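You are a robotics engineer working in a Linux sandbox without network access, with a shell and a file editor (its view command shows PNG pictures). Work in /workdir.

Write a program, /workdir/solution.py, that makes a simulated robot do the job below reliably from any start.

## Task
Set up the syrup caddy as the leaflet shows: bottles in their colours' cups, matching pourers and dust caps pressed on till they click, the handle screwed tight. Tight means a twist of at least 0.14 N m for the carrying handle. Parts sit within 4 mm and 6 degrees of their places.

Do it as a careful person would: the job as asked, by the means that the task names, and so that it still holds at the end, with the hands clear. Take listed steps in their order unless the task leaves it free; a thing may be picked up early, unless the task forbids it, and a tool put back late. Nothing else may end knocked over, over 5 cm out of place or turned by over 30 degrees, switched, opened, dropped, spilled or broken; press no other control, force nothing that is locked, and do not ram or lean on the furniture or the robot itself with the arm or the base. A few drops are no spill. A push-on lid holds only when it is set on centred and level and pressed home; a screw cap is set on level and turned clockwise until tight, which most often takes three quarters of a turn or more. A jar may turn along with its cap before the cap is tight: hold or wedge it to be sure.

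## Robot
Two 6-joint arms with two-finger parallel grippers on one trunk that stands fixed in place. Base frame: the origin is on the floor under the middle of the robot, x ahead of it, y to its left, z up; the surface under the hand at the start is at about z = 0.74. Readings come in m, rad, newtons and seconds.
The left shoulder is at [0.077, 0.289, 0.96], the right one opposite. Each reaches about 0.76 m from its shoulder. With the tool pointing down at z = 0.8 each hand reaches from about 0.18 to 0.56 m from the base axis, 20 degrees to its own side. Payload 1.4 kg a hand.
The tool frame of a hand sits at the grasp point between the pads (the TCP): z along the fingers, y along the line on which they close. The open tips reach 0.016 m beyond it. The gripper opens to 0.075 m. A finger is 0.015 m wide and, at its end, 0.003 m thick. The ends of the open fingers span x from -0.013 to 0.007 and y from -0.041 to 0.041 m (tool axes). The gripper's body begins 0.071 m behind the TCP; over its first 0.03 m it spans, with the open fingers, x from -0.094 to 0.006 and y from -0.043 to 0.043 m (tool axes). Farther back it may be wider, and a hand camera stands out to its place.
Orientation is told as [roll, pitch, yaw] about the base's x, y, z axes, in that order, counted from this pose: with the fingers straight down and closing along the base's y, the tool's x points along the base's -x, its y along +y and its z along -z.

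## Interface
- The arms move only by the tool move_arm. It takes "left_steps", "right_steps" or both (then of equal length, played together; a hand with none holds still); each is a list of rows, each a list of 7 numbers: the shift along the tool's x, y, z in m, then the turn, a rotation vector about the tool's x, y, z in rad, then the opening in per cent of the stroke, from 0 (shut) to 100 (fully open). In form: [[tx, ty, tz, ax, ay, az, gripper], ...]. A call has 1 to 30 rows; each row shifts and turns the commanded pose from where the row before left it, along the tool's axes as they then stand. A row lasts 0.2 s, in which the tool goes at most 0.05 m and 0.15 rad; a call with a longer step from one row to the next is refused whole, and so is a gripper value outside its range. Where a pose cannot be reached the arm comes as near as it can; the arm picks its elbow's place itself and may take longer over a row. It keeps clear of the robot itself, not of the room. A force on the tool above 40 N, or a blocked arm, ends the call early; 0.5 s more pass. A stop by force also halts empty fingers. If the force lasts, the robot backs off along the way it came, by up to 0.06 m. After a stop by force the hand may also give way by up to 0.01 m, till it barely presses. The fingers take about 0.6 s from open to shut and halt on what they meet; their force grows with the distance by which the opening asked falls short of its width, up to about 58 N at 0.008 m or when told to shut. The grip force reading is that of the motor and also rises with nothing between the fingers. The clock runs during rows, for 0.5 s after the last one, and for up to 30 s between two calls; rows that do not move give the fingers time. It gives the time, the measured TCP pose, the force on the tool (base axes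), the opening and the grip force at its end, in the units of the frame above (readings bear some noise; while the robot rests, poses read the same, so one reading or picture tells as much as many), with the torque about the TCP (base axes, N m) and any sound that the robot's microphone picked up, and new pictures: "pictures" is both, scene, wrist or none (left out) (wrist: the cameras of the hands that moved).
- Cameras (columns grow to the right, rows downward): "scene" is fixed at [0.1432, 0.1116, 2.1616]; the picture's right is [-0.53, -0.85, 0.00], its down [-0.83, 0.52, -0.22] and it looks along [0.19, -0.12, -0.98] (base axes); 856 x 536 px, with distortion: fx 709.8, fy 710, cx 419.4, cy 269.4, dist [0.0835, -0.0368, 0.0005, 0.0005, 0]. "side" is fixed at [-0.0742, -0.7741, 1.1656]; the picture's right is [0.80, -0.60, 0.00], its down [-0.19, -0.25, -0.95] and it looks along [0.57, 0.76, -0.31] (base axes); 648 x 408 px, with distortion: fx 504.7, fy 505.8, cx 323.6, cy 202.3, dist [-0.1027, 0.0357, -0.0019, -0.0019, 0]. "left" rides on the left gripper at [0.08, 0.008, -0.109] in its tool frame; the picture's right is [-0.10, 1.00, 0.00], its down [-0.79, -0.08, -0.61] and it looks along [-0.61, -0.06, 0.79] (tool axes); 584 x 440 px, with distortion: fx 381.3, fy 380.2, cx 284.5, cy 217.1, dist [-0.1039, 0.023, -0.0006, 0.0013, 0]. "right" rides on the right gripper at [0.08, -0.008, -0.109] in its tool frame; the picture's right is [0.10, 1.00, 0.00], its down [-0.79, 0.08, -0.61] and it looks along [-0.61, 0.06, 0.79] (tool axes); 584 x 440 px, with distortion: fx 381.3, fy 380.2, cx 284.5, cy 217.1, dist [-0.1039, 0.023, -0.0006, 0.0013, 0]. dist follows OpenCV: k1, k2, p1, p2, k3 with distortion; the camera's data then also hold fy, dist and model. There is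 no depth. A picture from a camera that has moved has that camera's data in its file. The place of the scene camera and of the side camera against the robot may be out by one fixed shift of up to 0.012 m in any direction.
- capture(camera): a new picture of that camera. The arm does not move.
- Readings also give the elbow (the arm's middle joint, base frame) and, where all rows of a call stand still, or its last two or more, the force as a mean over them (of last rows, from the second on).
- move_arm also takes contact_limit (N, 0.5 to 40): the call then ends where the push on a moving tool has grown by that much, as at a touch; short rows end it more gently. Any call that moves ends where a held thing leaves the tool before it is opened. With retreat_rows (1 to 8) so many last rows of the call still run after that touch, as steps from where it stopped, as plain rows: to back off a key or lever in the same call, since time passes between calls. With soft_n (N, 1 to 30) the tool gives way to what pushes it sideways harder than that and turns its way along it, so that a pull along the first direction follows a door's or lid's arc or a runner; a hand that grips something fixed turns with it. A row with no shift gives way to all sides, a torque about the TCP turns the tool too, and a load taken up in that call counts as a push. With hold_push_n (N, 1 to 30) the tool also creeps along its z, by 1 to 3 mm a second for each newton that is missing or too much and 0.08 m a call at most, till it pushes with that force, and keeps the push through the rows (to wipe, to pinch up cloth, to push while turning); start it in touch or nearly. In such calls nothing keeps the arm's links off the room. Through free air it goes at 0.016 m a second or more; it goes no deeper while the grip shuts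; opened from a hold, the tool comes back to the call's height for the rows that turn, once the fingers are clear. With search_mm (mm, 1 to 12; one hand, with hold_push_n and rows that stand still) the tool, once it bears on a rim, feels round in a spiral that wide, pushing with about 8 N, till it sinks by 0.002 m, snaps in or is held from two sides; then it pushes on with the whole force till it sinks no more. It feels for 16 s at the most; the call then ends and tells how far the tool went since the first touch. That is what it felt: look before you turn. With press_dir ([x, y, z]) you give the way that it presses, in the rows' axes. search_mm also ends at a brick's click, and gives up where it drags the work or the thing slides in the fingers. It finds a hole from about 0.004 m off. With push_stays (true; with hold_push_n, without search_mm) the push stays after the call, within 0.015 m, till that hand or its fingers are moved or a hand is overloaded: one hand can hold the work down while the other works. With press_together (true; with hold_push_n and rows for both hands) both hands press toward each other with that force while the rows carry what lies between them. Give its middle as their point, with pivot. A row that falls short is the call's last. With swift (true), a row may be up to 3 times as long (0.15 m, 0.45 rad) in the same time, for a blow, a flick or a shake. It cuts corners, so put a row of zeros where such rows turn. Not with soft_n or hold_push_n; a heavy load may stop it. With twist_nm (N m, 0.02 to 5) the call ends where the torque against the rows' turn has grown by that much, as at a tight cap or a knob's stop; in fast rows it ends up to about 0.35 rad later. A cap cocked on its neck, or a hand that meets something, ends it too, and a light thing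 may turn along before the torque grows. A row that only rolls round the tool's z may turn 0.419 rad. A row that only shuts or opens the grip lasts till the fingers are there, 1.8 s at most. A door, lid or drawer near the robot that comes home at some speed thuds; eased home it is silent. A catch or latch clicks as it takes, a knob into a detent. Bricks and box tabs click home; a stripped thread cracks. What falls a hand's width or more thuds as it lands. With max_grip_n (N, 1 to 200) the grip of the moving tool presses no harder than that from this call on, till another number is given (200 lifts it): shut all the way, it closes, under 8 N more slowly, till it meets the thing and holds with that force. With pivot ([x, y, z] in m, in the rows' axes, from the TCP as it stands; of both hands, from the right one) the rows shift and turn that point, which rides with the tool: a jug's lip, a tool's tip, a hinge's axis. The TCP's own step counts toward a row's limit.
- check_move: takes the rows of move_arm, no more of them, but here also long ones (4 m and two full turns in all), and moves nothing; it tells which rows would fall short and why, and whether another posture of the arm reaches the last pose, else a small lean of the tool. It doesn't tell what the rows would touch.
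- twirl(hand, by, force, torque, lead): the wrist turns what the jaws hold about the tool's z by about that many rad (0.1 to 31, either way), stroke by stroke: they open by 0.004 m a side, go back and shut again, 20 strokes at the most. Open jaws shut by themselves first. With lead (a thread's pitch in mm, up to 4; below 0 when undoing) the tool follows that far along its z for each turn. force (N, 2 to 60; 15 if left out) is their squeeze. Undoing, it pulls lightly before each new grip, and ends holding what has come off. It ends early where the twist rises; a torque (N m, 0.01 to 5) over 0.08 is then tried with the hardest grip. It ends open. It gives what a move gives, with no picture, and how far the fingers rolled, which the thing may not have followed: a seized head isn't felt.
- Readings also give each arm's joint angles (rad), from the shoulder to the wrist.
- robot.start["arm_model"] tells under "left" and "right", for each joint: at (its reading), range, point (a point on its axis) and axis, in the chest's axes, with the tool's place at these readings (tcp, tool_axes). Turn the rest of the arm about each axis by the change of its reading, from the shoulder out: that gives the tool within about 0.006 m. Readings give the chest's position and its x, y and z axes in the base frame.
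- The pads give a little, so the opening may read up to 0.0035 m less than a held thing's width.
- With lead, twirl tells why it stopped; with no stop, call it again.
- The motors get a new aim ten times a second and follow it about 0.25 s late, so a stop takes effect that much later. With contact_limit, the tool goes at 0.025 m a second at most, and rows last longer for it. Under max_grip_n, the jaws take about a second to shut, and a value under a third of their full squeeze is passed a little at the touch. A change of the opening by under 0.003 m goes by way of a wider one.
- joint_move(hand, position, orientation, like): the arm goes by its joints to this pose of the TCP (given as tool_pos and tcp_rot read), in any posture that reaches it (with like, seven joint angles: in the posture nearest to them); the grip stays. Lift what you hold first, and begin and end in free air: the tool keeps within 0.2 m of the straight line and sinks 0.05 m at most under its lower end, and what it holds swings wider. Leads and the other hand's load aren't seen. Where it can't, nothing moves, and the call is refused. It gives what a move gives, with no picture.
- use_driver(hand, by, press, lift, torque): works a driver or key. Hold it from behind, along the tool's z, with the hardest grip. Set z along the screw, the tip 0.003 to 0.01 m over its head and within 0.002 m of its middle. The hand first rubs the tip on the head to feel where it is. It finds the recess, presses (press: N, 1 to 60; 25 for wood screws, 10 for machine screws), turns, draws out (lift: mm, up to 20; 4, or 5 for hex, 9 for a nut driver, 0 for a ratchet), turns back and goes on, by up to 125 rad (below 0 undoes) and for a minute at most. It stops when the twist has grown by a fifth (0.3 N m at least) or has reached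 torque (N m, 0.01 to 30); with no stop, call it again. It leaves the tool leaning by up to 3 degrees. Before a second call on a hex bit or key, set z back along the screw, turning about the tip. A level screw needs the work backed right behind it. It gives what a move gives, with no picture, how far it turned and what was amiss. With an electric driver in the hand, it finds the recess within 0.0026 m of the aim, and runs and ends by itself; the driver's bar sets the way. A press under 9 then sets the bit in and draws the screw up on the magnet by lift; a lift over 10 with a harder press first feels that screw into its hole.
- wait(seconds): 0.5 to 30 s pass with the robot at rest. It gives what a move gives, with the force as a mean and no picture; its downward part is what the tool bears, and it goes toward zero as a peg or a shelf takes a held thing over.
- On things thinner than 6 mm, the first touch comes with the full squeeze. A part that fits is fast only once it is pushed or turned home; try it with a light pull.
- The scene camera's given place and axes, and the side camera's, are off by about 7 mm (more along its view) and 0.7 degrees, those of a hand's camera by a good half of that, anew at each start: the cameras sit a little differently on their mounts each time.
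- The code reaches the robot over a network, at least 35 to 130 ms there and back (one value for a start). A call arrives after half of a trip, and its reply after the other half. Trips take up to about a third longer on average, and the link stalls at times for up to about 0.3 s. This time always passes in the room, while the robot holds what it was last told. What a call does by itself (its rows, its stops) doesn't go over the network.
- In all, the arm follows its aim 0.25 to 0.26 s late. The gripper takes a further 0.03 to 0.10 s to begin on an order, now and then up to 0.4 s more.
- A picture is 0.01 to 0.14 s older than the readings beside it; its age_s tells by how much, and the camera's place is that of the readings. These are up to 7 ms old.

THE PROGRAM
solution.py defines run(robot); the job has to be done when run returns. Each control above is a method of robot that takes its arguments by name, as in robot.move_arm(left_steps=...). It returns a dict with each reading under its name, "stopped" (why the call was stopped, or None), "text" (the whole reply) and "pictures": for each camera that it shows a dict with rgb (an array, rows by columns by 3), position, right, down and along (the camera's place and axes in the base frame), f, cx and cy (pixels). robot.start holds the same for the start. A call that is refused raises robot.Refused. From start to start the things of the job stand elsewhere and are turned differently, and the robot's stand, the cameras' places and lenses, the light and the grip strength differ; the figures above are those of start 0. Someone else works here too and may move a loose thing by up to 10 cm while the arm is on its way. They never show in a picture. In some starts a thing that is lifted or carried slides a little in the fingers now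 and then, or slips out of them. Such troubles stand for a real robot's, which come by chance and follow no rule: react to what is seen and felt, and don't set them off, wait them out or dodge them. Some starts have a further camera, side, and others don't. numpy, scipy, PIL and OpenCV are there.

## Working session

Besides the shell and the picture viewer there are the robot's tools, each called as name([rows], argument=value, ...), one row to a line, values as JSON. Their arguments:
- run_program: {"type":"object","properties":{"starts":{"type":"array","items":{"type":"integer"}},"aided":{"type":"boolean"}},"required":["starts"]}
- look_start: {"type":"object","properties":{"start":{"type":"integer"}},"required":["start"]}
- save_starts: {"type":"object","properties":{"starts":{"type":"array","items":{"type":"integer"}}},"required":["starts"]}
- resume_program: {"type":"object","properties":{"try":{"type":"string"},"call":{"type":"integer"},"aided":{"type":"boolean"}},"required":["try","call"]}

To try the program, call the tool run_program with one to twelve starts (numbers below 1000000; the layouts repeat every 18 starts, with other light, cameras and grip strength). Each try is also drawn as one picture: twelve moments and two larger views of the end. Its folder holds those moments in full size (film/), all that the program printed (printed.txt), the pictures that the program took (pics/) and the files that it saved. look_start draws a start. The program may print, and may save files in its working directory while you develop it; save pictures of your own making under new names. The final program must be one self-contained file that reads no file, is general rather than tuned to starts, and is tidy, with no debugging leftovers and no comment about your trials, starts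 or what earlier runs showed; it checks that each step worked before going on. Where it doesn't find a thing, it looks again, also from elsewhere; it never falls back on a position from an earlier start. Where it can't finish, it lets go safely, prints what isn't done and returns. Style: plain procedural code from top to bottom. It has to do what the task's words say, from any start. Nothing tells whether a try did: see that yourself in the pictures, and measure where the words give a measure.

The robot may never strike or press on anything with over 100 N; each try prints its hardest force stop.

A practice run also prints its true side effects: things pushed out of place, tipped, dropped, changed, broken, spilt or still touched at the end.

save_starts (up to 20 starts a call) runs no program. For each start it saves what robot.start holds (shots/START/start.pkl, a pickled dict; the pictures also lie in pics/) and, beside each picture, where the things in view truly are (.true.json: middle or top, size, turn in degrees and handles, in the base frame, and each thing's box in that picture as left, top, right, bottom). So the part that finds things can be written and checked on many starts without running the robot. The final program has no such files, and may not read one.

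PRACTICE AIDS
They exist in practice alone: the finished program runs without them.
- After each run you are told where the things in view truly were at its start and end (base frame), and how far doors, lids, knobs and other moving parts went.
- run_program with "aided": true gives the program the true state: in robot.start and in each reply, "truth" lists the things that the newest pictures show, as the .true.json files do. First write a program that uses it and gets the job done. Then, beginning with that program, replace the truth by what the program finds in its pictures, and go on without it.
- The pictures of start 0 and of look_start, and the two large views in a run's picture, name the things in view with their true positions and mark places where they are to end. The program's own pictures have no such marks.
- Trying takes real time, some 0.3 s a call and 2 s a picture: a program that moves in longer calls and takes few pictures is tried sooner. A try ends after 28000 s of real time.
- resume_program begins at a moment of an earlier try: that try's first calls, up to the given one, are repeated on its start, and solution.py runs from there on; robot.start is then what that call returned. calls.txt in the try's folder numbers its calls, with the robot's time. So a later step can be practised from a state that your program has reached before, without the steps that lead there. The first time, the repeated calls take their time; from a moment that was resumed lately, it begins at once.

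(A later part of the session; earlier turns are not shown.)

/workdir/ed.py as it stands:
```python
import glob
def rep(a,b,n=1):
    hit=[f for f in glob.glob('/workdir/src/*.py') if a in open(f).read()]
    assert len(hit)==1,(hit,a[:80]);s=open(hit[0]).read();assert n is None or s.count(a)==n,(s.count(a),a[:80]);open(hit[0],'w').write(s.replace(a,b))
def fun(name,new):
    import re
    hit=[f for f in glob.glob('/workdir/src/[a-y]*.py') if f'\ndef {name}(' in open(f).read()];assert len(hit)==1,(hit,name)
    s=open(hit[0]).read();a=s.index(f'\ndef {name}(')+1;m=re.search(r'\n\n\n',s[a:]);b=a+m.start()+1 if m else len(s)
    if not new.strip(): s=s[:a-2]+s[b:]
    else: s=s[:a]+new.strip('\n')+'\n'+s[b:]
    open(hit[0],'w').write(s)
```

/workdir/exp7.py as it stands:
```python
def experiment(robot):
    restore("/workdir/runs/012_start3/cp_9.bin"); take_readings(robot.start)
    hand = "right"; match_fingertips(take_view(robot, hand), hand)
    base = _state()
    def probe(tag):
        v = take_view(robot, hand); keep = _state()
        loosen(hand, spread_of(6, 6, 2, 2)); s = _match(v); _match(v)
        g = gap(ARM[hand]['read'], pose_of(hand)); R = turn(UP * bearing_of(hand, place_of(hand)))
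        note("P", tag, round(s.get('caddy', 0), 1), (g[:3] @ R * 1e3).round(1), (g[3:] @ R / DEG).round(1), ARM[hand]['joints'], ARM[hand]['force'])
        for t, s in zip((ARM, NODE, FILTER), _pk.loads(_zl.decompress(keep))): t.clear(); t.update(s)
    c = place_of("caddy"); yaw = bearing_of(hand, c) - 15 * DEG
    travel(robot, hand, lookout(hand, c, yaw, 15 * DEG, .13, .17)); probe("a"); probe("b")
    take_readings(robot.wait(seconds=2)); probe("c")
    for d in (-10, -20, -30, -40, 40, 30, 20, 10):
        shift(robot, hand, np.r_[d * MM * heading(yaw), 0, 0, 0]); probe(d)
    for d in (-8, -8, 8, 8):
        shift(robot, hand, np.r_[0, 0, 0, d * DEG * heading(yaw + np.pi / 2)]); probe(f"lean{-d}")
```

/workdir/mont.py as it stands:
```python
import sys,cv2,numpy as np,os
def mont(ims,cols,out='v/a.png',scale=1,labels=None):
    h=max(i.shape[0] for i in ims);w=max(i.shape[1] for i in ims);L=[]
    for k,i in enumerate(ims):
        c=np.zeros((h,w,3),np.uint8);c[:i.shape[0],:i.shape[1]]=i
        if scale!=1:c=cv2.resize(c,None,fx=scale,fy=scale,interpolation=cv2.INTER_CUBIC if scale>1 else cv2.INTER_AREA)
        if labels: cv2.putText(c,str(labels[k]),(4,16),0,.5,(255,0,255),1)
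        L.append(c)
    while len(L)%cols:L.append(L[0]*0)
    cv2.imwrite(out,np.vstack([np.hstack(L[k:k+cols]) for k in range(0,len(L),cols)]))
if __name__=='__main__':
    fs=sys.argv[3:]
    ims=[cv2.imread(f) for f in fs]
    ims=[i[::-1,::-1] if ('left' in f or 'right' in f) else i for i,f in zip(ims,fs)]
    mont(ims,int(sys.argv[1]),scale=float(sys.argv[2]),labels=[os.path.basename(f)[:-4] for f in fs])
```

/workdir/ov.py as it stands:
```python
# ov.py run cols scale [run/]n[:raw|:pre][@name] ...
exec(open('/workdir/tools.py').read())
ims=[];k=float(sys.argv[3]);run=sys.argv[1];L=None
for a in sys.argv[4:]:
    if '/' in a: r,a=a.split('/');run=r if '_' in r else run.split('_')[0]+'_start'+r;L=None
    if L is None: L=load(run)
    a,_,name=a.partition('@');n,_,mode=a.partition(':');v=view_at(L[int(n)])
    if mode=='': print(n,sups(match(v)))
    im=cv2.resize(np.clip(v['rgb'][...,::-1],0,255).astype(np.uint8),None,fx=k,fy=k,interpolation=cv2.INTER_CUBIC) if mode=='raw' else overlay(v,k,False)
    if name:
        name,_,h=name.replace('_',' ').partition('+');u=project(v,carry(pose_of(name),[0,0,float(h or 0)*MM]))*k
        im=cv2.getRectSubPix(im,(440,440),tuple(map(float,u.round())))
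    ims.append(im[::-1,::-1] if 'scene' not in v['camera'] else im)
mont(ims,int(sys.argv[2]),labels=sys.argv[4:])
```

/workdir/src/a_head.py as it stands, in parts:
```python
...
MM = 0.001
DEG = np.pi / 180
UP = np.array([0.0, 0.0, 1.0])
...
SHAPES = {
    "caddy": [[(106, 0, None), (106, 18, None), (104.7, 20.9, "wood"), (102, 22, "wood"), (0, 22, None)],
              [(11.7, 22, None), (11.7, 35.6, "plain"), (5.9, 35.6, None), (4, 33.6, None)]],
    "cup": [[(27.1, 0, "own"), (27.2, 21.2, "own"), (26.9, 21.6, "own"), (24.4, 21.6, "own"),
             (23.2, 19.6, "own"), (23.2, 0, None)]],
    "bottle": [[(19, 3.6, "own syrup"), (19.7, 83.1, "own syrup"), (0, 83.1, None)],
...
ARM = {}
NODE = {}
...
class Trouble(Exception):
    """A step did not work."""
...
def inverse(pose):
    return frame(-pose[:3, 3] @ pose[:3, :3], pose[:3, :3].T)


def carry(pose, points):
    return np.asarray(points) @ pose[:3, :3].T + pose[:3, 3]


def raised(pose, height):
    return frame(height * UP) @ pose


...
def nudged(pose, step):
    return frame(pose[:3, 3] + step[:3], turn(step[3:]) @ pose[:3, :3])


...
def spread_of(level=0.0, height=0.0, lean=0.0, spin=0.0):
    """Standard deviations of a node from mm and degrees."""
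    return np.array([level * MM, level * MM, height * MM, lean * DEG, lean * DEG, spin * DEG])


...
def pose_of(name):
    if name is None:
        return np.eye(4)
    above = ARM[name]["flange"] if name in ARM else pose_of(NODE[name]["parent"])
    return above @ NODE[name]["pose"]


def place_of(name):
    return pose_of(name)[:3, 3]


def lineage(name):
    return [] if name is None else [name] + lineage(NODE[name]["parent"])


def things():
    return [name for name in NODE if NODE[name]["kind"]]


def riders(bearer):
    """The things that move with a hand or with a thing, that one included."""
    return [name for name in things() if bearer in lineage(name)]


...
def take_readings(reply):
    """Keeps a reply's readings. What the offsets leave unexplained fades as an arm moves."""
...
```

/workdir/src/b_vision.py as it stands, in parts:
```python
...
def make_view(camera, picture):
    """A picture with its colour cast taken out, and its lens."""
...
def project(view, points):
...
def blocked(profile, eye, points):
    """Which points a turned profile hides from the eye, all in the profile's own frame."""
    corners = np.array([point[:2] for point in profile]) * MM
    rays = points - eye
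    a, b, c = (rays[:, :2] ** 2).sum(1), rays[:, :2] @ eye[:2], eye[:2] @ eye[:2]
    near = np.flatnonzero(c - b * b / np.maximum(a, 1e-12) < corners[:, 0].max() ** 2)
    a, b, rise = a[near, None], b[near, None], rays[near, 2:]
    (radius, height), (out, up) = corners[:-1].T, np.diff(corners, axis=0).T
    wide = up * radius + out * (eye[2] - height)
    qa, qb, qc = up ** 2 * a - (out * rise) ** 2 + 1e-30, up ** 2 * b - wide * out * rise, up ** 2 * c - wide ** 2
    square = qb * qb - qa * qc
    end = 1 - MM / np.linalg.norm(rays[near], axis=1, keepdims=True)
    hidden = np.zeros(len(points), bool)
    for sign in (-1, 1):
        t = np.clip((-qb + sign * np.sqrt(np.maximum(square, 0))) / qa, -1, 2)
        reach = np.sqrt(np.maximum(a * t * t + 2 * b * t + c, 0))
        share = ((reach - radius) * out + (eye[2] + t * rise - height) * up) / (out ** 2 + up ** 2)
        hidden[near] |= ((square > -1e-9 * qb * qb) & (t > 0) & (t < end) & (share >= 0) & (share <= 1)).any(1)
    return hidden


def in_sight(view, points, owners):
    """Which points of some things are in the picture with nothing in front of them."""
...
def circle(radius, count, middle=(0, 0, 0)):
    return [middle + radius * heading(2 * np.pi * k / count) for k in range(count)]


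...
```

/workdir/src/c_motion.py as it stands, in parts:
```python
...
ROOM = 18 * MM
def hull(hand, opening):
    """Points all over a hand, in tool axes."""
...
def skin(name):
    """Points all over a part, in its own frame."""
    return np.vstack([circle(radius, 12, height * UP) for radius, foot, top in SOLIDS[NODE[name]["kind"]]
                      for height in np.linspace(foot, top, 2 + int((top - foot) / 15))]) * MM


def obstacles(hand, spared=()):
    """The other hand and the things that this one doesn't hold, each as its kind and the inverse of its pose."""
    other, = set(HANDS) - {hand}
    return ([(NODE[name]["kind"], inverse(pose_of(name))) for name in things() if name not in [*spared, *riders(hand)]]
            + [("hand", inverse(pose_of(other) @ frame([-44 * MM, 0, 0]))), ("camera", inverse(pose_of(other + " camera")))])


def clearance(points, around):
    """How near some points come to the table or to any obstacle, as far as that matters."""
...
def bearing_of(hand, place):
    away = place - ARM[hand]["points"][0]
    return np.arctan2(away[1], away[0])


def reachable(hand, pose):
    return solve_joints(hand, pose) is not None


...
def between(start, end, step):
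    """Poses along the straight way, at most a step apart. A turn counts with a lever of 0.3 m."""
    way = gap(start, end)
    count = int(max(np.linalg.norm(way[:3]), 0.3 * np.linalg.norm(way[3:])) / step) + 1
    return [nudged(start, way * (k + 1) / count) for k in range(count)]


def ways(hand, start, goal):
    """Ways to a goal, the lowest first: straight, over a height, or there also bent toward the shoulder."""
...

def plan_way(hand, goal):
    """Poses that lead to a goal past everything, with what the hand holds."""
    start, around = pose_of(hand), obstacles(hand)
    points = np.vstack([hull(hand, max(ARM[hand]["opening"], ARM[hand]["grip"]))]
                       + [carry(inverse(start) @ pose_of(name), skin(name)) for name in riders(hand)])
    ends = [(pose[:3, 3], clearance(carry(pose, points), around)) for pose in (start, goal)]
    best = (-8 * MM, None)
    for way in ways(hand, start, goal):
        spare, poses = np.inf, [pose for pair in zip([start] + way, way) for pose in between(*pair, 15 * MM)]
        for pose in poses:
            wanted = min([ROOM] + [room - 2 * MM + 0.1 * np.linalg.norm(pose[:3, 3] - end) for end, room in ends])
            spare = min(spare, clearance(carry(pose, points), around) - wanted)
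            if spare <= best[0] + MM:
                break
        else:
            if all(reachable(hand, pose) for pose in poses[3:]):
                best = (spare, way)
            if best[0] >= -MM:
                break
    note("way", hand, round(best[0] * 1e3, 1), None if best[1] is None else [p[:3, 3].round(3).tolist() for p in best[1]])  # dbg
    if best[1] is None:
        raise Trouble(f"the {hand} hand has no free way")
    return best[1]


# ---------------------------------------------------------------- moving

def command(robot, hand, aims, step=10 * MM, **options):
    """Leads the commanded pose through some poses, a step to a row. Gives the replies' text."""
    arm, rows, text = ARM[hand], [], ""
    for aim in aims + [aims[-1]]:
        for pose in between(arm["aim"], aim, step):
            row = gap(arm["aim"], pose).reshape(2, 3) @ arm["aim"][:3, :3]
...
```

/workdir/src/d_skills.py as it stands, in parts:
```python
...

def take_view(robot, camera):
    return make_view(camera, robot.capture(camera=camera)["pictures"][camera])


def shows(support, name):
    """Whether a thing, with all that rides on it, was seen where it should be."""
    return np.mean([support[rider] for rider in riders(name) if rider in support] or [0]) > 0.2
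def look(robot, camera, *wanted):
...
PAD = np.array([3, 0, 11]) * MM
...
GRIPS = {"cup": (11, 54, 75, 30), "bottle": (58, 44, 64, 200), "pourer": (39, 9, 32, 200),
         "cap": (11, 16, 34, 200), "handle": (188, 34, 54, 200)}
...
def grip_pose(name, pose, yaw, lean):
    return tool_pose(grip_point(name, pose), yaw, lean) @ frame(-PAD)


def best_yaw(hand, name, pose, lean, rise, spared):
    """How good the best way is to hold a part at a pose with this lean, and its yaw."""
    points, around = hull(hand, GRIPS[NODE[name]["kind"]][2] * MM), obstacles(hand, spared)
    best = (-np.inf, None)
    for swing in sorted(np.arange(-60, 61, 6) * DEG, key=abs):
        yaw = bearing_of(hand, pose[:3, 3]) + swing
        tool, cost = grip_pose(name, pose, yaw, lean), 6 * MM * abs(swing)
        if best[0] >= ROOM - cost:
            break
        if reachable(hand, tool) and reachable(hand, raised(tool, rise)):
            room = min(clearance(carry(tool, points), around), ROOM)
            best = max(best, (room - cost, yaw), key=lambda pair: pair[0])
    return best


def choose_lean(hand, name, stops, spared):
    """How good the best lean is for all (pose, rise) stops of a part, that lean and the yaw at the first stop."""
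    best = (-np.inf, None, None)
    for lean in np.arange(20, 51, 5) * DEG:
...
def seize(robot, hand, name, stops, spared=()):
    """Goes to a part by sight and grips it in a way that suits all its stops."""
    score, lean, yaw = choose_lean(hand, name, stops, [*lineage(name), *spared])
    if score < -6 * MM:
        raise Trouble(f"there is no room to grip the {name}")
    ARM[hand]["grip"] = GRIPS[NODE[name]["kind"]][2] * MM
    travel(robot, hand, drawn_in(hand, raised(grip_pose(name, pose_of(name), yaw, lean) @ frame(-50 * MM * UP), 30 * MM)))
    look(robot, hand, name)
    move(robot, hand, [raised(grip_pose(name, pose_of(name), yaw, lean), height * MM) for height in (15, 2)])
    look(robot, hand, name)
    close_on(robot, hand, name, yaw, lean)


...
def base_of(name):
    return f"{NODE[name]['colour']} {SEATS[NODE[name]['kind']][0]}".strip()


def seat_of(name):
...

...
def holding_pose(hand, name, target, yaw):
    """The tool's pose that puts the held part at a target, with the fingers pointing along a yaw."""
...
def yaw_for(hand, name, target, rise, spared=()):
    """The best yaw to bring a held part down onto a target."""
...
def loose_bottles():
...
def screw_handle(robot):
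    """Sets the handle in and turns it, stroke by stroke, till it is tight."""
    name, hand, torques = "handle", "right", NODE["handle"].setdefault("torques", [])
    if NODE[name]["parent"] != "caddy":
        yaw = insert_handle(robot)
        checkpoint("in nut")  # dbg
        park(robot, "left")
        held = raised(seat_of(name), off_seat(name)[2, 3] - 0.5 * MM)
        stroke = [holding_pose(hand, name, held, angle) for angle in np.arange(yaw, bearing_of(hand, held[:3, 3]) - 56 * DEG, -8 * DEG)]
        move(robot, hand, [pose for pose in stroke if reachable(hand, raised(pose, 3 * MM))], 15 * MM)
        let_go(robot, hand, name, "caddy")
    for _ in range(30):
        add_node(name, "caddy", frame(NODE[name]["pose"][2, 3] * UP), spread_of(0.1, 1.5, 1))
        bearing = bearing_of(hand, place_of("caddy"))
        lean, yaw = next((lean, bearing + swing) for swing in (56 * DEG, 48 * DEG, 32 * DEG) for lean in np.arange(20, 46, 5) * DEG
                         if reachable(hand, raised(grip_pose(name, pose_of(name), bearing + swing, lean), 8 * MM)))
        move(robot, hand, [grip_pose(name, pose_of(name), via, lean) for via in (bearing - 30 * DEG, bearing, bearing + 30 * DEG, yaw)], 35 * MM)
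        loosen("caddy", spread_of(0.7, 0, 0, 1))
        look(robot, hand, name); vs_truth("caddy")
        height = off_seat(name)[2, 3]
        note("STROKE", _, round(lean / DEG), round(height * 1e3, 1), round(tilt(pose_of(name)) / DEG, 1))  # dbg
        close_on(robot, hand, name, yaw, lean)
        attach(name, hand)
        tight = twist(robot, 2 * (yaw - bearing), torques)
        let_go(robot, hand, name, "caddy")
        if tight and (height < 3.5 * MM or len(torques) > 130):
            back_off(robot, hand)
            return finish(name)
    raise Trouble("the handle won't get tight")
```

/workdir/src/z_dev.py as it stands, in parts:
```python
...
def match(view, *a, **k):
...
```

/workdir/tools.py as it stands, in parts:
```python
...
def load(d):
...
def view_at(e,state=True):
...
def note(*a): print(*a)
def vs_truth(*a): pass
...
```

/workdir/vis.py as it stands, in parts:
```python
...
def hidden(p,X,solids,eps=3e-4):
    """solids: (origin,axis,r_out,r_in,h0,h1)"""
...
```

```bash
cd /workdir && cat > t14.py <<'E'
exec(open('/workdir/tools.py').read())
L=load('012_start3')
v=view_at(L[105]);match(v)
hand,name='left','green bottle';base=base_of(name);depth=.022
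yaw = yaw_for(hand, name, seat_of(name), depth + 20 * MM, lineage(base))
goal=holding_pose(hand, name, raised(seat_of(name), depth + 16 * MM), yaw)
def dbg(hand,goal):
  start, around = pose_of(hand), obstacles(hand)
  print(start[:3,3],goal[:3,3],ARM[hand]['joints'],ARM[hand]['limits'])
  points = np.vstack([hull(hand, max(ARM[hand]["opening"], ARM[hand]["grip"]))]+ [carry(inverse(start) @ pose_of(name), skin(name)) for name in riders(hand)])
  for way in list(ways(hand,start,goal))[:60:1]:
    poses=[pose for pair in zip([start] + way, way) for pose in between(*pair, 15 * MM)]
    print([p[:3,3].round(3).tolist() for p in way[:2]],round(1e3*min(clearance(carry(p,points),around) for p in poses)),''.join('.' if reachable(hand,p) else 'X' for p in poses))
dbg(hand,goal)
for n in loose_bottles(): print(n,place_of(n))
E
python3 t14.py | awk 'NR<6 || NR%4==0 || NR>60'; grep -n -B12 -A6 "TROUBLE" runs/012_start10/notes.txt | cut -c1-200 | head -60
```

```text
[0.62083024 0.2516728  0.83853219] [ 0.39969075 -0.0624989   0.86914453] [ 0.059  1.058  0.808  0.857  1.518 -0.031] (array([-2.50309, -1.45589,  0.55   , -1.45589,  0.11491, -1.97949]), array([2.93942, 1.97949, 2.97433, 1.45589, 3.02669, 1.97949]))
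[[0.4, -0.062, 0.869]] 2 ..........................
[[0.621, 0.252, 0.869], [0.4, -0.062, 0.869]] 6 ..............................
[[0.621, 0.252, 0.869], [0.551, 0.258, 0.869]] -16 .................................
[[0.621, 0.252, 0.869], [0.447, 0.124, 0.869]] -8 ................................
[[0.611, 0.253, 0.889], [0.541, 0.259, 0.889]] -15 ...................................
[[0.611, 0.253, 0.909], [0.541, 0.259, 0.909]] -8 .....................................
[[0.601, 0.253, 0.929], [0.531, 0.259, 0.929]] -2 .........................................
[[0.591, 0.254, 0.949], [0.521, 0.26, 0.949]] 8 ..........................................
[[0.581, 0.255, 0.969], [0.511, 0.261, 0.969]] 6 .............................................
[[0.571, 0.256, 0.989], [0.501, 0.262, 0.989]] 5 ................................................
[[0.551, 0.258, 1.009], [0.481, 0.264, 1.009]] 0 ...................................................
[[0.541, 0.259, 1.029], [0.471, 0.265, 1.029]] 2 ....................................................
[[0.521, 0.26, 1.049], [0.451, 0.266, 1.049]] -1 .......................................................
[[0.501, 0.262, 1.069], [0.432, 0.268, 1.069]] -3 ..........................................................
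[[0.471, 0.265, 1.089], [0.402, 0.271, 1.089]] -5 ............................................................
[[0.422, 0.269, 1.109], [0.352, 0.275, 1.109]] -8 .....................................XXXXX........................
[[0.372, 0.273, 1.129], [0.302, 0.279, 1.129]] -11 ........................XXXXXXXXXXXXXXXXXXXXX.......................
[[0.372, 0.273, 1.149], [0.302, 0.279, 1.149]] -9 .......................XXXXXXXXXXXXXXXXXXXXXXXX.......................
[[0.372, 0.273, 1.149], [0.236, 0.224, 1.149]] -9 .......................XXXXXXXXXXXXXXXXXXXXXXXX.......................
red bottle [0.416 0.265 0.74 ]
blue bottle [0.55335927 0.24454054 0.74      ]
purple bottle [0.55094244 0.34593065 0.74      ]
29-14    TRUTH caddy true [607  34 762] tilt 0 est-true [-2.5 -9.5  0. ] est tilt 0.0
30-14 CHECKPOINT bring_caddy ()
31-14 lean green cup (25, 36, 16)
32-14 way right 18.0 [[0.533, -0.031, 0.86]]
33-16    look right 0.2s gBot6 pBot5 yBot7 Cad8 bCup8 gCup9 pCup8 rCup8 yCup9
34-16    TRUTH 
35-18    look right 0.2s gBot9 pBot8 yBot8 Cad9 bCup6 gCup8 pCup5 rCup7 yCup8
36-18    TRUTH 
37-20 settled 2 [ 0.1 -0.4  0.5 -1.4 -0.2 -1.3]
38-21 gripped green cup 0.0546 [ 0.7 -0.1 -1.2 -2.   0.3 -7.9]
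39-26    look right 0.3s bBot6 gBot4 rBot7 Cad0 bCup0 gCup9 pCup0 rCup0 yCup0
40-26    TRUTH caddy true [431   2 762] tilt 0 est-true [-11.6   1.4   0. ] est tilt 0.0
41:26 TROUBLE the caddy is not where it was
42-27 way right 18.0 [[0.25, -0.42, 1.03]]
43-29 again caddy 0.83 [   6.  -11.   -0.   -0.    0. -175.]
44-29 again rack 1.56 [ 1.  0. -0. -0.  0. -0.]
45-29 bottle red 1.15 [0.35  0.226]
46-29 bottle green 1.11 [0.668 0.217]
47-29 bottle yellow 1.19 [0.521 0.283]
--
761-614    look right 0.2s Han9
762-614    TRUTH 
763-616    look right 0.2s Han6
764-616    TRUTH 
765-617 settled 1 [ 0.6 -0.4  0.7 -5.  -5.5 -1.5]
766-618 gripped handle 0.0329 [ 0.2 -0.1 -0.1  4.3  3.6 -0.4]
767-624    slide 0.0 14520000000000000000
768-624    look right 0.2s Han7
769-624 rod right camera [1.6 0.4] [ 75. 168.] 0.64 0.34
770-624    TRUTH 
771-624    in hand [ 1.8  0.2 11.3] -26.7
772-624 way right -8.0 None
773:624 TROUBLE the right hand has no free way
774-625 way left 18.0 [[0.25, 0.42, 1.03]]
775-626 way right -0.0 [[0.25, -0.42, 1.03]]
776-628 again caddy 0.81 [-1.  1.  0. -0.  0. -0.]
777-628 again rack 0.97 [-1.  2. -0. -0. -0.  0.]
778-628    look scene 0.3s bBot0 gBot4 pBot2 rBot5 yBot2 bCap8 gCap6 pCap6 rCap6 yCap9 bCup2 gCup7 pCup4 rCup8 yCup7 bPou3 gPou2 pPou3 rPou2 Sle8
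779-628 way left 18.0 [[0.385, 0.167, 0.84]]
```

```bash
cd /workdir && cat > e1.py <<'E'
from ed import *
fun("plan_way", '''
def plan_way(hand, goal):
    """Poses that lead to a goal past everything, with what the hand holds."""
    start, around = pose_of(hand), obstacles(hand)
    points = np.vstack([hull(hand, max(ARM[hand]["opening"], ARM[hand]["grip"]))]
                       + [carry(inverse(start) @ pose_of(name), skin(name)) for name in riders(hand)])
    ends = [(pose[:3, 3], clearance(carry(pose, points), around)) for pose in (start, goal)]

    def better(best, way):
        """Of the best so far and another way, the one that lacks the lesser share of the room wanted."""
        lack, poses = 0, [pose for pair in zip([start] + way, way) for pose in between(*pair, 15 * MM)]
        for pose in poses:
            wanted = min([ROOM] + [room - 2 * MM + 0.1 * np.linalg.norm(pose[:3, 3] - end) for end, room in ends])
            lack = max(lack, (wanted - clearance(carry(pose, points), around)) / (max(wanted, 0) + 4 * MM))
            if lack > best[0] - 0.02:
                return best
        return (lack, way) if all(reachable(hand, pose) for pose in way + poses[3:]) else best

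    best, chance = (np.inf, [goal]), np.random.default_rng(0)
    for way in ways(hand, start, goal):
        best = better(best, way)
        if best[0] < 0.05:
            break
    for _ in range(300):
        if best[0] >= 0.05:
            bends = [nudged(pose, chance.normal(size=6) * spread_of(15, 12, 0, 5)) for pose in best[1][:-1]]
            best = better(best, bends + [goal])
    note("way", hand, round(best[0], 2), [p[:3, 3].round(3).tolist() for p in best[1]])  # dbg
    if best[0] > 0.6:
        raise Trouble(f"the {hand} hand has no free way")
    return best[1]
''')
fun("take_view", '''
def take_view(robot, camera):
    """A new picture, taken after the arms have come to rest."""
    take_readings(robot.wait(seconds=0.5))
    return make_view(camera, robot.capture(camera=camera)["pictures"][camera])
''')
rep('''        look(robot, hand, name); vs_truth("caddy")
''','''        look(robot, hand, name)
''')
E
python3 e1.py; cat > t14.py <<'E'
exec(open('/workdir/tools.py').read())
L=load('012_start3')
v=view_at(L[105]);match(v)
hand,name='left','green bottle';base=base_of(name);depth=.022
yaw = yaw_for(hand, name, seat_of(name), depth + 20 * MM, lineage(base))
goal=holding_pose(hand, name, raised(seat_of(name), depth + 16 * MM), yaw)
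t=time.time();plan_way(hand,goal);print(time.time()-t)
L=load('012_start10')
v=view_at(L[624]);match(v)
hand,name='right','handle';depth=.0115
yaw = bearing_of(hand, place_of('caddy'));print(place_of(hand),place_of('left'))
t=time.time();plan_way(hand, holding_pose(hand, name, raised(seat_of(name), depth + 30 * MM), yaw));print(time.time()-t)
E
python3 t14.py; grep -n -B6 -A2 "TROUBLE" runs/012_start12/notes.txt | cut -c1-200 | head -20;  grep -n -B6 -A2 "TROUBLE" runs/012_start7/notes.txt | cut -c1-200 | head -20
```

```text
way left 0.05 [[0.581, 0.31, 0.954], [0.324, -0.039, 0.951], [0.4, -0.062, 0.869]]
2.3378190994262695
[ 0.4838348  -0.44357595  1.03819373] [0.38411772 0.16649841 0.84175814]
way right 0.16 [[0.413, -0.435, 1.122], [0.386, -0.027, 1.085], [0.412, -0.003, 1.005]]
11.289607763290405
400-303 lean green pourer (40, -71, 8)
401-303 way right 15.2 [[0.44, -0.384, 0.868]]
402-305    look right 0.2s gPou9 Sle8
403-305    TRUTH green pourer true [ 449 -421  785] tilt 0 est-true [ 2.9  2.4 -0. ] est tilt 0.0
404-307    look right 0.2s rCap9 yCap8 rPou3
405-307    TRUTH green pourer true [ 449 -421  785] tilt 0 est-true [ 2.8  2.4 -0. ] est tilt 0.0
406:307 TROUBLE the green pourer is not where it was
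407-308 way left 18.0 [[0.25, 0.42, 1.03]]
408-309 way right 6.1 [[0.451, -0.413, 1.03], [0.25, -0.42, 1.03], [0.25, -0.42, 1.03]]
--
413-312 lean green pourer (40, -71, 7)
414-312 way right 18.0 [[0.44, -0.384, 0.868]]
415-314    look right 0.2s gPou9 Sle8
416-314    TRUTH green pourer true [ 449 -421  785] tilt 0 est-true [ 2.9  2.3 -0. ] est tilt 0.1
417-316    look right 0.2s rCap9 yCap8 rPou4
418-316    TRUTH green pourer true [ 449 -421  785] tilt 0 est-true [ 2.8  2.2 -0. ] est tilt 0.1
419:316 TROUBLE the green pourer is not where it was
420-317 way left 18.0 [[0.25, 0.42, 1.03]]
421-318 way right 6.1 [[0.451, -0.413, 1.03], [0.25, -0.42, 1.03], [0.25, -0.42, 1.03]]
--
138-99 lean blue bottle (25, -1, 17)
139-99 way left 2.0 [[0.391, -0.055, 0.89], [0.343, -0.004, 0.89], [0.543, 0.29, 0.89], [0.543, 0.29, 0.885]]
140-101    look left  0.2s bBot4 pBot5 rBot6
141-101    TRUTH blue bottle true [569 296 801] tilt 0 est-true [-2.6 -6.7 -0. ] est tilt 0.0
142-103    look left  0.2s pBot4 rBot0
143-103    TRUTH blue bottle true [569 296 801] tilt 0 est-true [-2.6 -6.7 -0. ] est tilt 0.0
144:103 TROUBLE the blue bottle is not where it was
145-104 way left -0.9 [[0.544, 0.291, 1.03], [0.25, 0.42, 1.03], [0.25, 0.42, 1.03]]
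146-106 again caddy 0.68 [-0.  1. -0.  0.  0. -0.]
--
152-106 lean blue bottle (25, -2, 17)
153-106 way left 7.3 [[0.54, 0.287, 0.885]]
154-108    look left  0.2s bBot3 pBot6 rBot1
155-108    TRUTH blue bottle true [569 296 801] tilt 0 est-true [-1.8 -6.3 -0. ] est tilt 0.0
156-110    look left  0.2s pBot6 rBot0
157-110    TRUTH blue bottle true [569 296 801] tilt 0 est-true [-2.2 -5.9 -0. ] est tilt 0.0
158:110 TROUBLE the blue bottle is not where it was
159-111 way left -1.1 [[0.545, 0.29, 1.03], [0.25, 0.42, 1.03], [0.25, 0.42, 1.03]]
160-113 again caddy 0.68 [-3. -2.  0.  0.  0.  0.]
--
```

```bash
cd /workdir && python3 - <<'E'
from ed import *
rep("        if best[0] >= 0.05:\n","        if best[0] > 0.2:\n")
E
cat > t14.py <<'E'
exec(open('/workdir/tools.py').read())
L=load('012_start12')
v=view_at(L[307])
eye=place_of('right camera');pts=carry(pose_of('green pourer'),circle(.0125,8,.025*UP))
print(project(v,pts))
for n in things():
  back=inverse(pose_of(n))
  for p in SHAPES[NODE[n]['kind']]:
    b=blocked(p,carry(back,eye),carry(back,pts))
    if b.any(): print(n,b,carry(back,eye),carry(back,pts[0]))
print(in_sight(v,pts,'green pourer'))
E
python3 t14.py; python3 ov.py 012_start12 2 1.2 305 307:pre 7/101 7/103:pre
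```

```text
[[275.63864558 147.69002402]
 [298.95345843 148.41448271]
 [315.68073169 142.30371157]
 [315.8383526  131.83227502]
 [296.56112613 123.02482399]
 [269.40305522 122.35614503]
 [253.31889598 130.1579097 ]
 [256.98167447 140.57611323]]
green pourer [ True  True  True False False False False  True] [-0.12884529 -0.03893886  0.08484909] [0.0125 0.     0.025 ]
green cap [ True  True  True  True  True  True  True  True] [0.02611731 0.01064943 0.06490108] [0.1674832  0.04956363 0.00508462]
[False False False False False False False False]
305 gPou9 Sle8
101 bBot4 pBot5 rBot6
```

View /workdir/v/a.png

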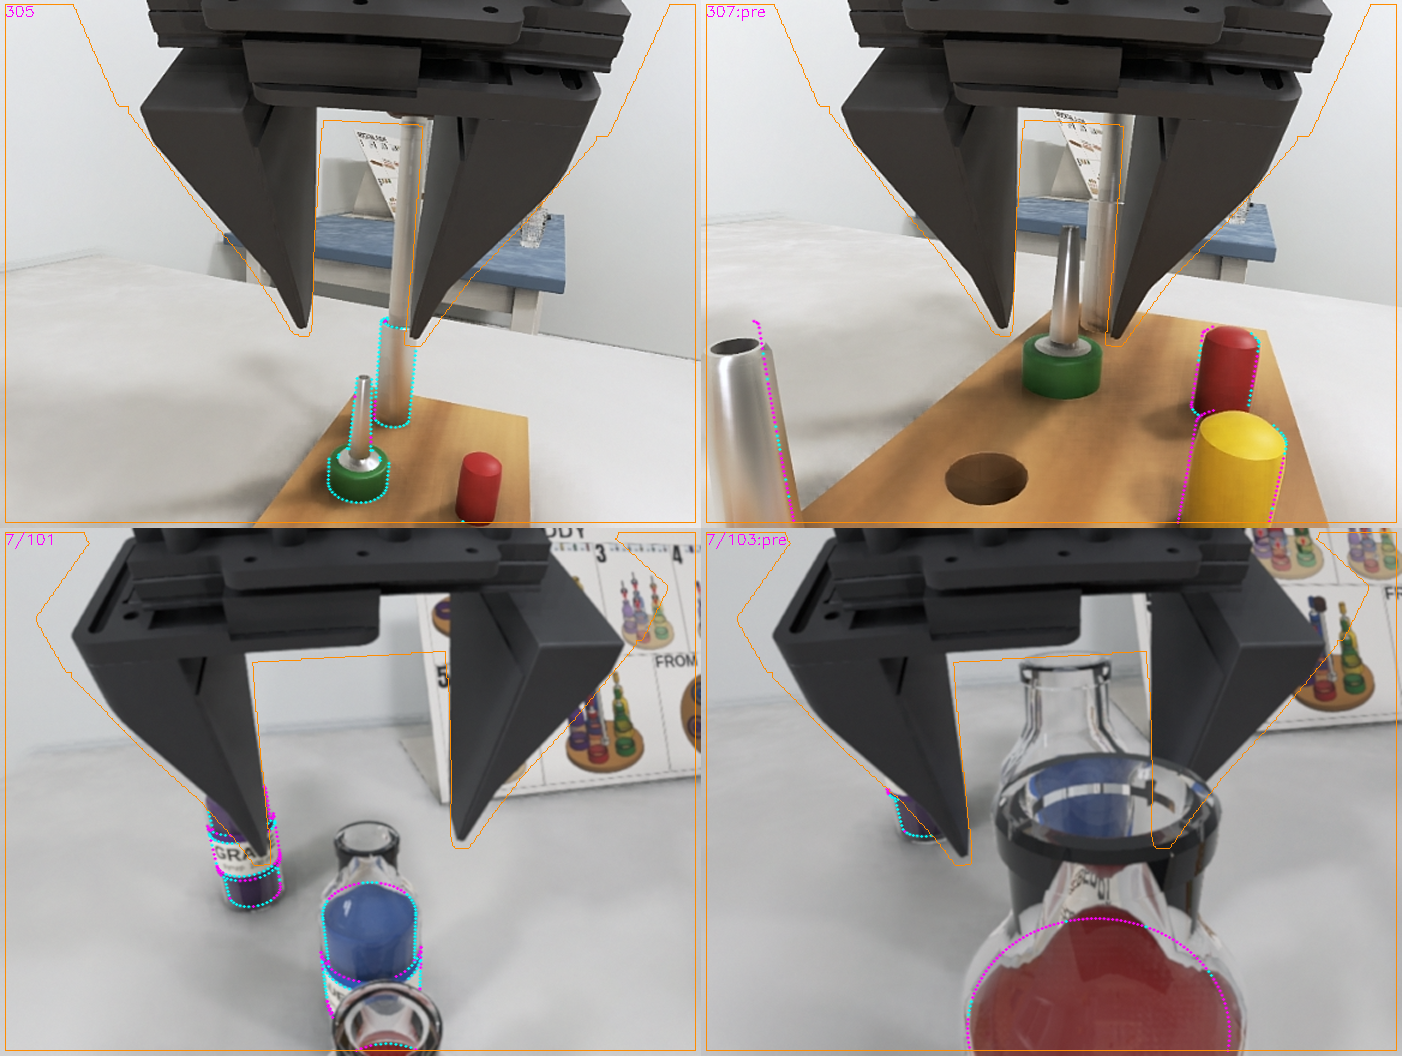

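```bash
cd /workdir && cat > e1.py <<'E'
from ed import *
rep('''        reach = np.sqrt(np.maximum(a * t * t + 2 * b * t + c, 0))
        share = ((reach - radius) * out + (eye[2] + t * rise - height) * up) / (out ** 2 + up ** 2)
        hidden[near] |= ((square > -1e-9 * qb * qb) & (t > 0) & (t < end) & (share >= 0) & (share <= 1)).any(1)
''','''        wider, higher = np.sqrt(np.maximum(a * t * t + 2 * b * t + c, 0)) - radius, eye[2] + t * rise - height
        share, aside = np.array([wider * out + higher * up, wider * up - higher * out]) / (out ** 2 + up ** 2)
        hidden[near] |= ((abs(aside) < 1e-3) & (t > 0) & (t < end) & (share >= 0) & (share <= 1)).any(1)
''')
fun("best_yaw",'''
def best_yaw(hand, name, pose, lean, rise, spared):
    """How good the best way is to hold a part at a pose with this lean, and its yaw.

    Room around the hand counts most, then a free view of the part and a straight wrist.
    """
    points, around = hull(hand, GRIPS[NODE[name]["kind"]][2] * MM), obstacles(hand, spared)
    best, line_of_sight = (-np.inf, None), np.linspace(NODE[hand + " camera"]["pose"][:3, 3], PAD, 15)
    for swing in sorted(np.arange(-60, 61, 6) * DEG, key=abs):
        yaw = bearing_of(hand, pose[:3, 3]) + swing
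        tool, cost = grip_pose(name, pose, yaw, lean), 6 * MM * abs(swing)
        if best[0] >= ROOM - cost:
            break
        if reachable(hand, tool) and reachable(hand, raised(tool, rise)):
            cost += np.clip(3 * MM - 0.3 * clearance(carry(tool, line_of_sight), around), 0, 6 * MM)
            best = max(best, (min(clearance(carry(tool, points), around), ROOM) - cost, yaw), key=lambda pair: pair[0])
    return best
''')
E
python3 e1.py; python3 t14.py; awk '$1>=595 && $1<=640' runs/012_start5/notes.txt | cut -c1-200
```

```text
[[275.63864558 147.69002402]
 [298.95345843 148.41448271]
 [315.68073169 142.30371157]
 [315.8383526  131.83227502]
 [296.56112613 123.02482399]
 [269.40305522 122.35614503]
 [253.31889598 130.1579097 ]
 [256.98167447 140.57611323]]
green pourer [ True  True  True False False False False  True] [-0.12884529 -0.03893886  0.08484909] [0.0125 0.     0.025 ]
[False False False  True  True  True  True False]
595 gripped handle 0.0331 [-0.7 -0.4 -1.   4.1  5.6  1.3]
601    slide 0.0 02431210000000000000
601    look right 0.2s Han5
601 rod right camera [-0.4 -0.4] [ 72. 168.] 0.65 0.31
601    TRUTH 
601    in hand [ 1.1  0.2 10.9] -26.8
601 way right -2.0 [[0.511, -0.419, 1.079], [0.33, -0.053, 1.079], [0.382, -0.006, 1.079], [0.404, 0.014, 1.004]]
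603    slide 0.0 02411111100000000000
603    look right 0.3s bBot5 pBot6 Cad8 bCap9 pCap9 yCap9 Han5 bPou7 pPou7 yPou9
603 rod right camera [0. 0.] [ 69. 168.] 0.63 0.5
604    look left  0.3s gBot0 pBot7 rBot7 yBot4 Cad7 gCup7 pCup6 rCup8 yCup6
604 rod left camera [13.4 11. ] [15. 48.] 0.57 0.38
604    TRUTH 
604    in hand [ 1.5  0.2 11.7] -30.0
607    slide 0.0 02410000000000000000
607    look right 0.3s bBot2 pBot5 rBot3 Cad7 bCap9 gCap9 rCap9 yCap8 pCup2 Han3 bPou7 pPou5 rPou8
607 rod right camera [0. 0.] [ 81. 168.] 0.63 0.46
608    look left  0.3s gBot0 pBot7 rBot7 yBot8 Cad7 gCup7 pCup6 rCup9 yCup5
608 rod left camera [1.6 1.6] [15. 72.] 0.5 0.32
608    TRUTH 
608    in hand [ 1.6  0.1 10.8] -30.2
610    slide 0.0 02520000000000000000
610    look right 0.3s bBot2 pBot3 rBot3 Cad7 bCap9 gCap9 rCap9 yCap7 pCup4 Han5 bPou7 pPou7 rPou7
610 rod right camera [0. 0.] [ 81. 168.] 0.59 0.52
611    look left  0.3s gBot0 pBot7 rBot7 yBot7 Cad6 gCup7 pCup7 rCup9 yCup5
611 rod left camera [1.2 1.2] [15. 81.] 0.47 0.28
611    TRUTH 
611    in hand [ 1.7  0.1 10.9] -30.1
618 settled 6 [ 0.8  0.3 -0.4 -2.3 -3.5  1.9]
619   lower [ 0.7 -0.5 14. ] tilt 0.3 push 0.6 F [ 1.1  1.  -0.9] lag [  1.8   2.   -2.3   2.9 -11.3 -10.4] 0.0331
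620   lower [ 1.6 -0.8 12.9] tilt 0.4 push -0.4 F [ 1.6  1.5 -1.6] lag [  1.3   1.7  -2.4   3.2  -7.2 -10.1] 0.0331
621   lower [ 1.4 -1.2 12.7] tilt 0.2 push 0.6 F [-1.2  0.5 -0.9] lag [ 0.3  2.2 -3.4  1.6 -7.6 -9.1] 0.0331
622   lower [ 0.  -0.9  8.8] tilt 0.1 push 0.7 F [ 2.7  1.9 -0.5] lag [ 0.8  2.5 -0.8  3.1 -6.9 -9.2] 0.0331
623   lower [ 0.1 -1.   8.6] tilt 0.1 push -0.4 F [ 0.8  1.  -1.3] lag [ 0.7  2.9 -1.8  3.5 -5.8 -9.1] 0.0331
624   lower [1.5 0.8 7.3] tilt 0.2 push 0.4 F [ 2.9  0.9 -0.7] lag [ 0.4  1.8 -1.6 -0.2 -4.1 -6.4] 0.0331
625   lower [2.  1.2 7.1] tilt 0.5 push 2.5 F [4.1 3.5 1.6] lag [ 0.4  1.4 -2.5 -5.  -1.3 -1.2] 0.0331
626   lower [2.  1.  6.3] tilt 0.3 push 2.3 F [-0.6 -1.5  1.4] lag [ -0.6  -1.9  -4.9 -17.9   2.1  -4. ] 0.0331
627   lower [1.8 0.1 6.4] tilt 0.3 push 4.4 F [2.5 0.9 3.5] lag [ -1.1  -1.7  -6.2 -19.8   3.3  -2.6] 0.0331
627 RESULT stud [1.8 0.1 6.4]
627 CHECKPOINT in nut
627 way left 18.0 [[0.25, 0.42, 1.03]]
634    look right 0.3s bBot1 pBot4 rBot4 Cad9 bCap9 gCap9 rCap9 yCap9 pCup7 Han0 bPou6 pPou8 rPou8
634    TRUTH 
634 TROUBLE the handle is not where it was
635 way right -4.4 [[0.25, -0.42, 1.03]]
637 again caddy 0.68 [-3. -3. -0. -0. -0. -0.]
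637 again rack 0.99 [ 0.  5.  0.  0. -0. -0.]
637    look scene 0.3s bBot0 gBot1 pBot0 rBot2 yBot1 bCap9 gCap9 pCap9 rCap8 yCap9 bCup0 gCup5 pCup2 rCup7 yCup8 Han0 gPou2 rPou1 Sle5
639    look right 0.3s bBot0 pBot3 rBot4 Cad9 bCap9 gCap9 rCap9 yCap9 pCup7 Han0 bPou6 pPou9 rPou8
639    TRUTH 
639 TROUBLE the handle is not where it was
640 way right -3.3 [[0.25, -0.42, 1.03]]
```

```bash
cd /workdir && cat > t14.py <<'E'
exec(open('/workdir/tools.py').read())
for r in ['012_start5','012_start4','012_start6']:
  L=load(r)
  n0=int([l for l in open(f'runs/{r}/notes.txt') if 'in nut' in l][0].split()[0])
  print(r)
  for n in range(n0,n0+8):
    e=L[n];o=e['out']
    if 'right_tool_pos' in o: print(n,[k for k in e['kw']],len(next(iter(e['kw'].values()))),o['right_tool_pos'],o['right_tcp_rot'],o['right_ft_force'],o['right_torque'],o['right_opening'],[l for l in o['text'].split('\n') if 'heard' in l])
E
python3 t14.py; python3 ov.py 012_start5 2 1.2 604:raw 611 634:raw 637:raw; for d in runs/012*; do grep -B14 "RESULT stud" $d/notes.txt | awk '$2=="lower"{gsub(/[\[\]]/," "); printf "(%s,%s,%s|%s) ",$3,$4,$5,$9}'; echo $d; done
```

```text
012_start5
627 ['right_steps'] 2 [0.4074, -0.0111, 0.9661] [0.077, -0.498, 1.623] [2.5, 0.9, 3.5] [0.08, 0.19, -0.05] 0.0331 []
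628 ['left_steps'] 11 [0.4073, -0.0111, 0.9661] [0.077, -0.498, 1.623] [1.3, 0.8, 3.2] [0.0, 0.17, -0.03] 0.0331 []
629 ['right_steps'] 30 [0.4053, -0.0096, 0.9702] [-0.003, -0.473, 0.332] [-1.5, -2.3, -2.6] [0.01, 0.04, 0.02] 0.0331 []
630 ['right_steps'] 14 [0.4051, -0.0078, 0.9732] [-0.036, -0.494, -0.258] [0.0, -0.9, -3.0] [-0.01, 0.01, 0.01] 0.0331 []
631 ['right_steps'] 2 [0.4038, -0.0097, 0.9744] [-0.038, -0.482, -0.25] [-0.1, 0.7, -1.5] [0.01, -0.03, -0.01] 0.0331 []
632 ['right_steps', 'max_grip_n'] 2 [0.4039, -0.0092, 0.9749] [-0.037, -0.482, -0.25] [-0.2, 0.6, -0.3] [0.02, 0.02, 0.02] 0.0537 []
633 ['right_steps'] 19 [0.4062, -0.0099, 0.9807] [0.063, -0.407, 1.646] [-1.2, -0.6, -1.5] [0.0, -0.01, -0.03] 0.0537 []
012_start4
612 ['right_steps'] 2 [0.426, -0.0041, 0.9687] [-0.002, -0.513, 1.667] [2.0, 1.2, 3.4] [-0.14, 0.29, 0.02] 0.0328 []
613 ['left_steps'] 11 [0.426, -0.004, 0.9687] [-0.002, -0.513, 1.667] [0.6, 0.2, 2.6] [-0.09, 0.17, -0.03] 0.0328 []
614 ['right_steps'] 30 [0.4249, -0.0041, 0.9704] [-0.03, -0.552, 0.337] [-0.3, -0.4, -7.6] [-0.08, -0.32, 0.01] 0.0328 []
615 ['right_steps'] 14 [0.4251, -0.0032, 0.9718] [-0.023, -0.567, -0.256] [2.1, 2.5, -3.0] [-0.33, -0.11, 0.03] 0.0328 []
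616 ['right_steps'] 2 [0.4248, -0.0034, 0.9713] [-0.022, -0.571, -0.244] [2.4, 4.3, 2.2] [-0.41, 0.3, 0.0] 0.0328 []
617 ['right_steps', 'max_grip_n'] 2 [0.4248, -0.0028, 0.971] [-0.024, -0.571, -0.239] [0.7, 0.6, 0.5] [0.05, 0.01, -0.02] 0.0542 []
618 ['right_steps'] 19 [0.4271, -0.0053, 0.9711] [-0.023, -0.407, 1.677] [-2.5, -0.6, -0.7] [0.01, 0.0, -0.01] 0.0542 []
012_start6
626 ['right_steps'] 3 [0.4188, -0.0107, 0.9657] [0.044, -0.709, 1.763] [2.1, 1.3, 7.1] [-0.22, 0.24, 0.02] 0.0329 []
627 ['left_steps'] 12 [0.419, -0.0108, 0.9657] [0.044, -0.711, 1.763] [0.2, 0.4, 6.8] [-0.1, 0.18, 0.03] 0.0329 []
628 ['right_steps'] 30 [0.4128, -0.0085, 0.9632] [-0.033, -0.673, 0.471] [2.9, -1.1, -6.3] [0.0, 0.2, 0.02] 0.0329 []
629 ['right_steps'] 14 [0.412, -0.0072, 0.9657] [-0.07, -0.686, -0.112] [4.5, 2.6, -1.1] [-0.24, 0.37, -0.02] 0.0329 []
630 ['right_steps'] 2 [0.412, -0.0069, 0.9653] [-0.073, -0.686, -0.108] [1.1, -1.9, -5.6] [0.13, -0.2, -0.01] 0.0329 []
631 ['right_steps', 'max_grip_n'] 2 [0.4115, -0.0058, 0.9654] [-0.073, -0.686, -0.107] [0.0, -0.8, -0.1] [0.03, 0.02, 0.0] 0.054 []
632 ['right_steps'] 19 [0.4153, -0.0074, 0.9685] [0.033, -0.414, 1.677] [1.6, 0.6, 0.4] [0.0, 0.0, -0.04] 0.054 []
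611 gBot0 pBot7 rBot7 yBot7 Cad6 gCup7 pCup7 rCup9 yCup5
(0.2,-0.2,12.5|-0.3) (0.1,-0.3,12.5|-0.5) (0.1,0.5,10.9|-0.4) (0.5,0.1,10.8|0.4) (-0.3,0.8,10.|-1.0) (0.4,1.,10.5|-0.8) (-0.2,1.,10.1|-0.3) (-0.2,0.4,8.1|-0.6) (-0.1,0.7,5.9|3.0) (-0.1,-0.1,5.6|-0.8) (0.2,-0.3,5.5|4.8) runs/012_start10
runs/012_start12
(-1.,0.6,12.2|-0.6) (-0.,1.,11.4|-0.2) (0.4,1.6,9.2|0.2) (0.6,1.4,7.3|0.6) (0.1,0.7,7.2|-1.3) (0.8,0.1,7.2|-1.7) (0.,1.,6.7|-0.7) (-0.4,1.3,6.1|4.7) runs/012_start2
runs/012_start3
(-0.4,0.6,13.3|0.4) (-1.4,0.1,12.3|-0.5) (-1.,0.1,11.8|1.9) (-0.4,0.7,11.4|1.6) (-0.4,-0.7,9.7|0.2) (0.6,-0.4,7.3|-4.2) (0.4,-0.1,7.2|-1.1) (0.4,0.,6.9|4.9) runs/012_start4
(0.7,-0.5,14.|0.6) (1.6,-0.8,12.9|-0.4) (1.4,-1.2,12.7|0.6) (0.,-0.9,8.8|0.7) (0.1,-1.,8.6|-0.4) (1.5,0.8,7.3|0.4) (2.,1.2,7.1|2.5) (2.,1.,6.3|2.3) (1.8,0.1,6.4|4.4) runs/012_start5
(-0.5,0.9,13.7|-0.2) (-0.2,0.6,9.5|-0.5) (-0.8,0.8,8.7|-0.2) (-0.5,0.5,8.2|0.1) (-0.4,0.,8.|-0.7) (0.3,0.,5.9|2.0) (1.5,0.3,5.9|2.6) (1.6,0.8,5.1|3.2) (1.,-0.4,4.5|8.2) runs/012_start6
runs/012_start7
(0.4,-0.1,12.6|-1.3) (0.8,1.1,11.9|-1.6) (0.1,0.5,11.5|0.7) (0.1,0.5,10.7|0.4) (-0.1,0.9,10.|0.5) (0.2,-0.1,8.2|0.2) (0.1,-0.,7.|2.8) (0.4,-1.,6.1|3.2) (-0.5,-0.4,5.9|6.8) runs/012_start8
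(0.7,-0.8,14.|-1.0) (0.4,-0.8,12.3|-0.3) (0.4,0.5,12.4|1.8) (-0.1,0.3,11.4|0.4) (-0.3,-0.2,10.4|0.4) (-0.1,-0.1,9.9|-1.1) (0.1,-0.1,8.6|-1.4) (-0.9,-1.4,7.4|-0.7) (-0.9,-0.9,6.9|1.9) (-0.7,-0.5,6.9|3.4) (-1.,-0.1,5.9|8.9) runs/012_start9
```

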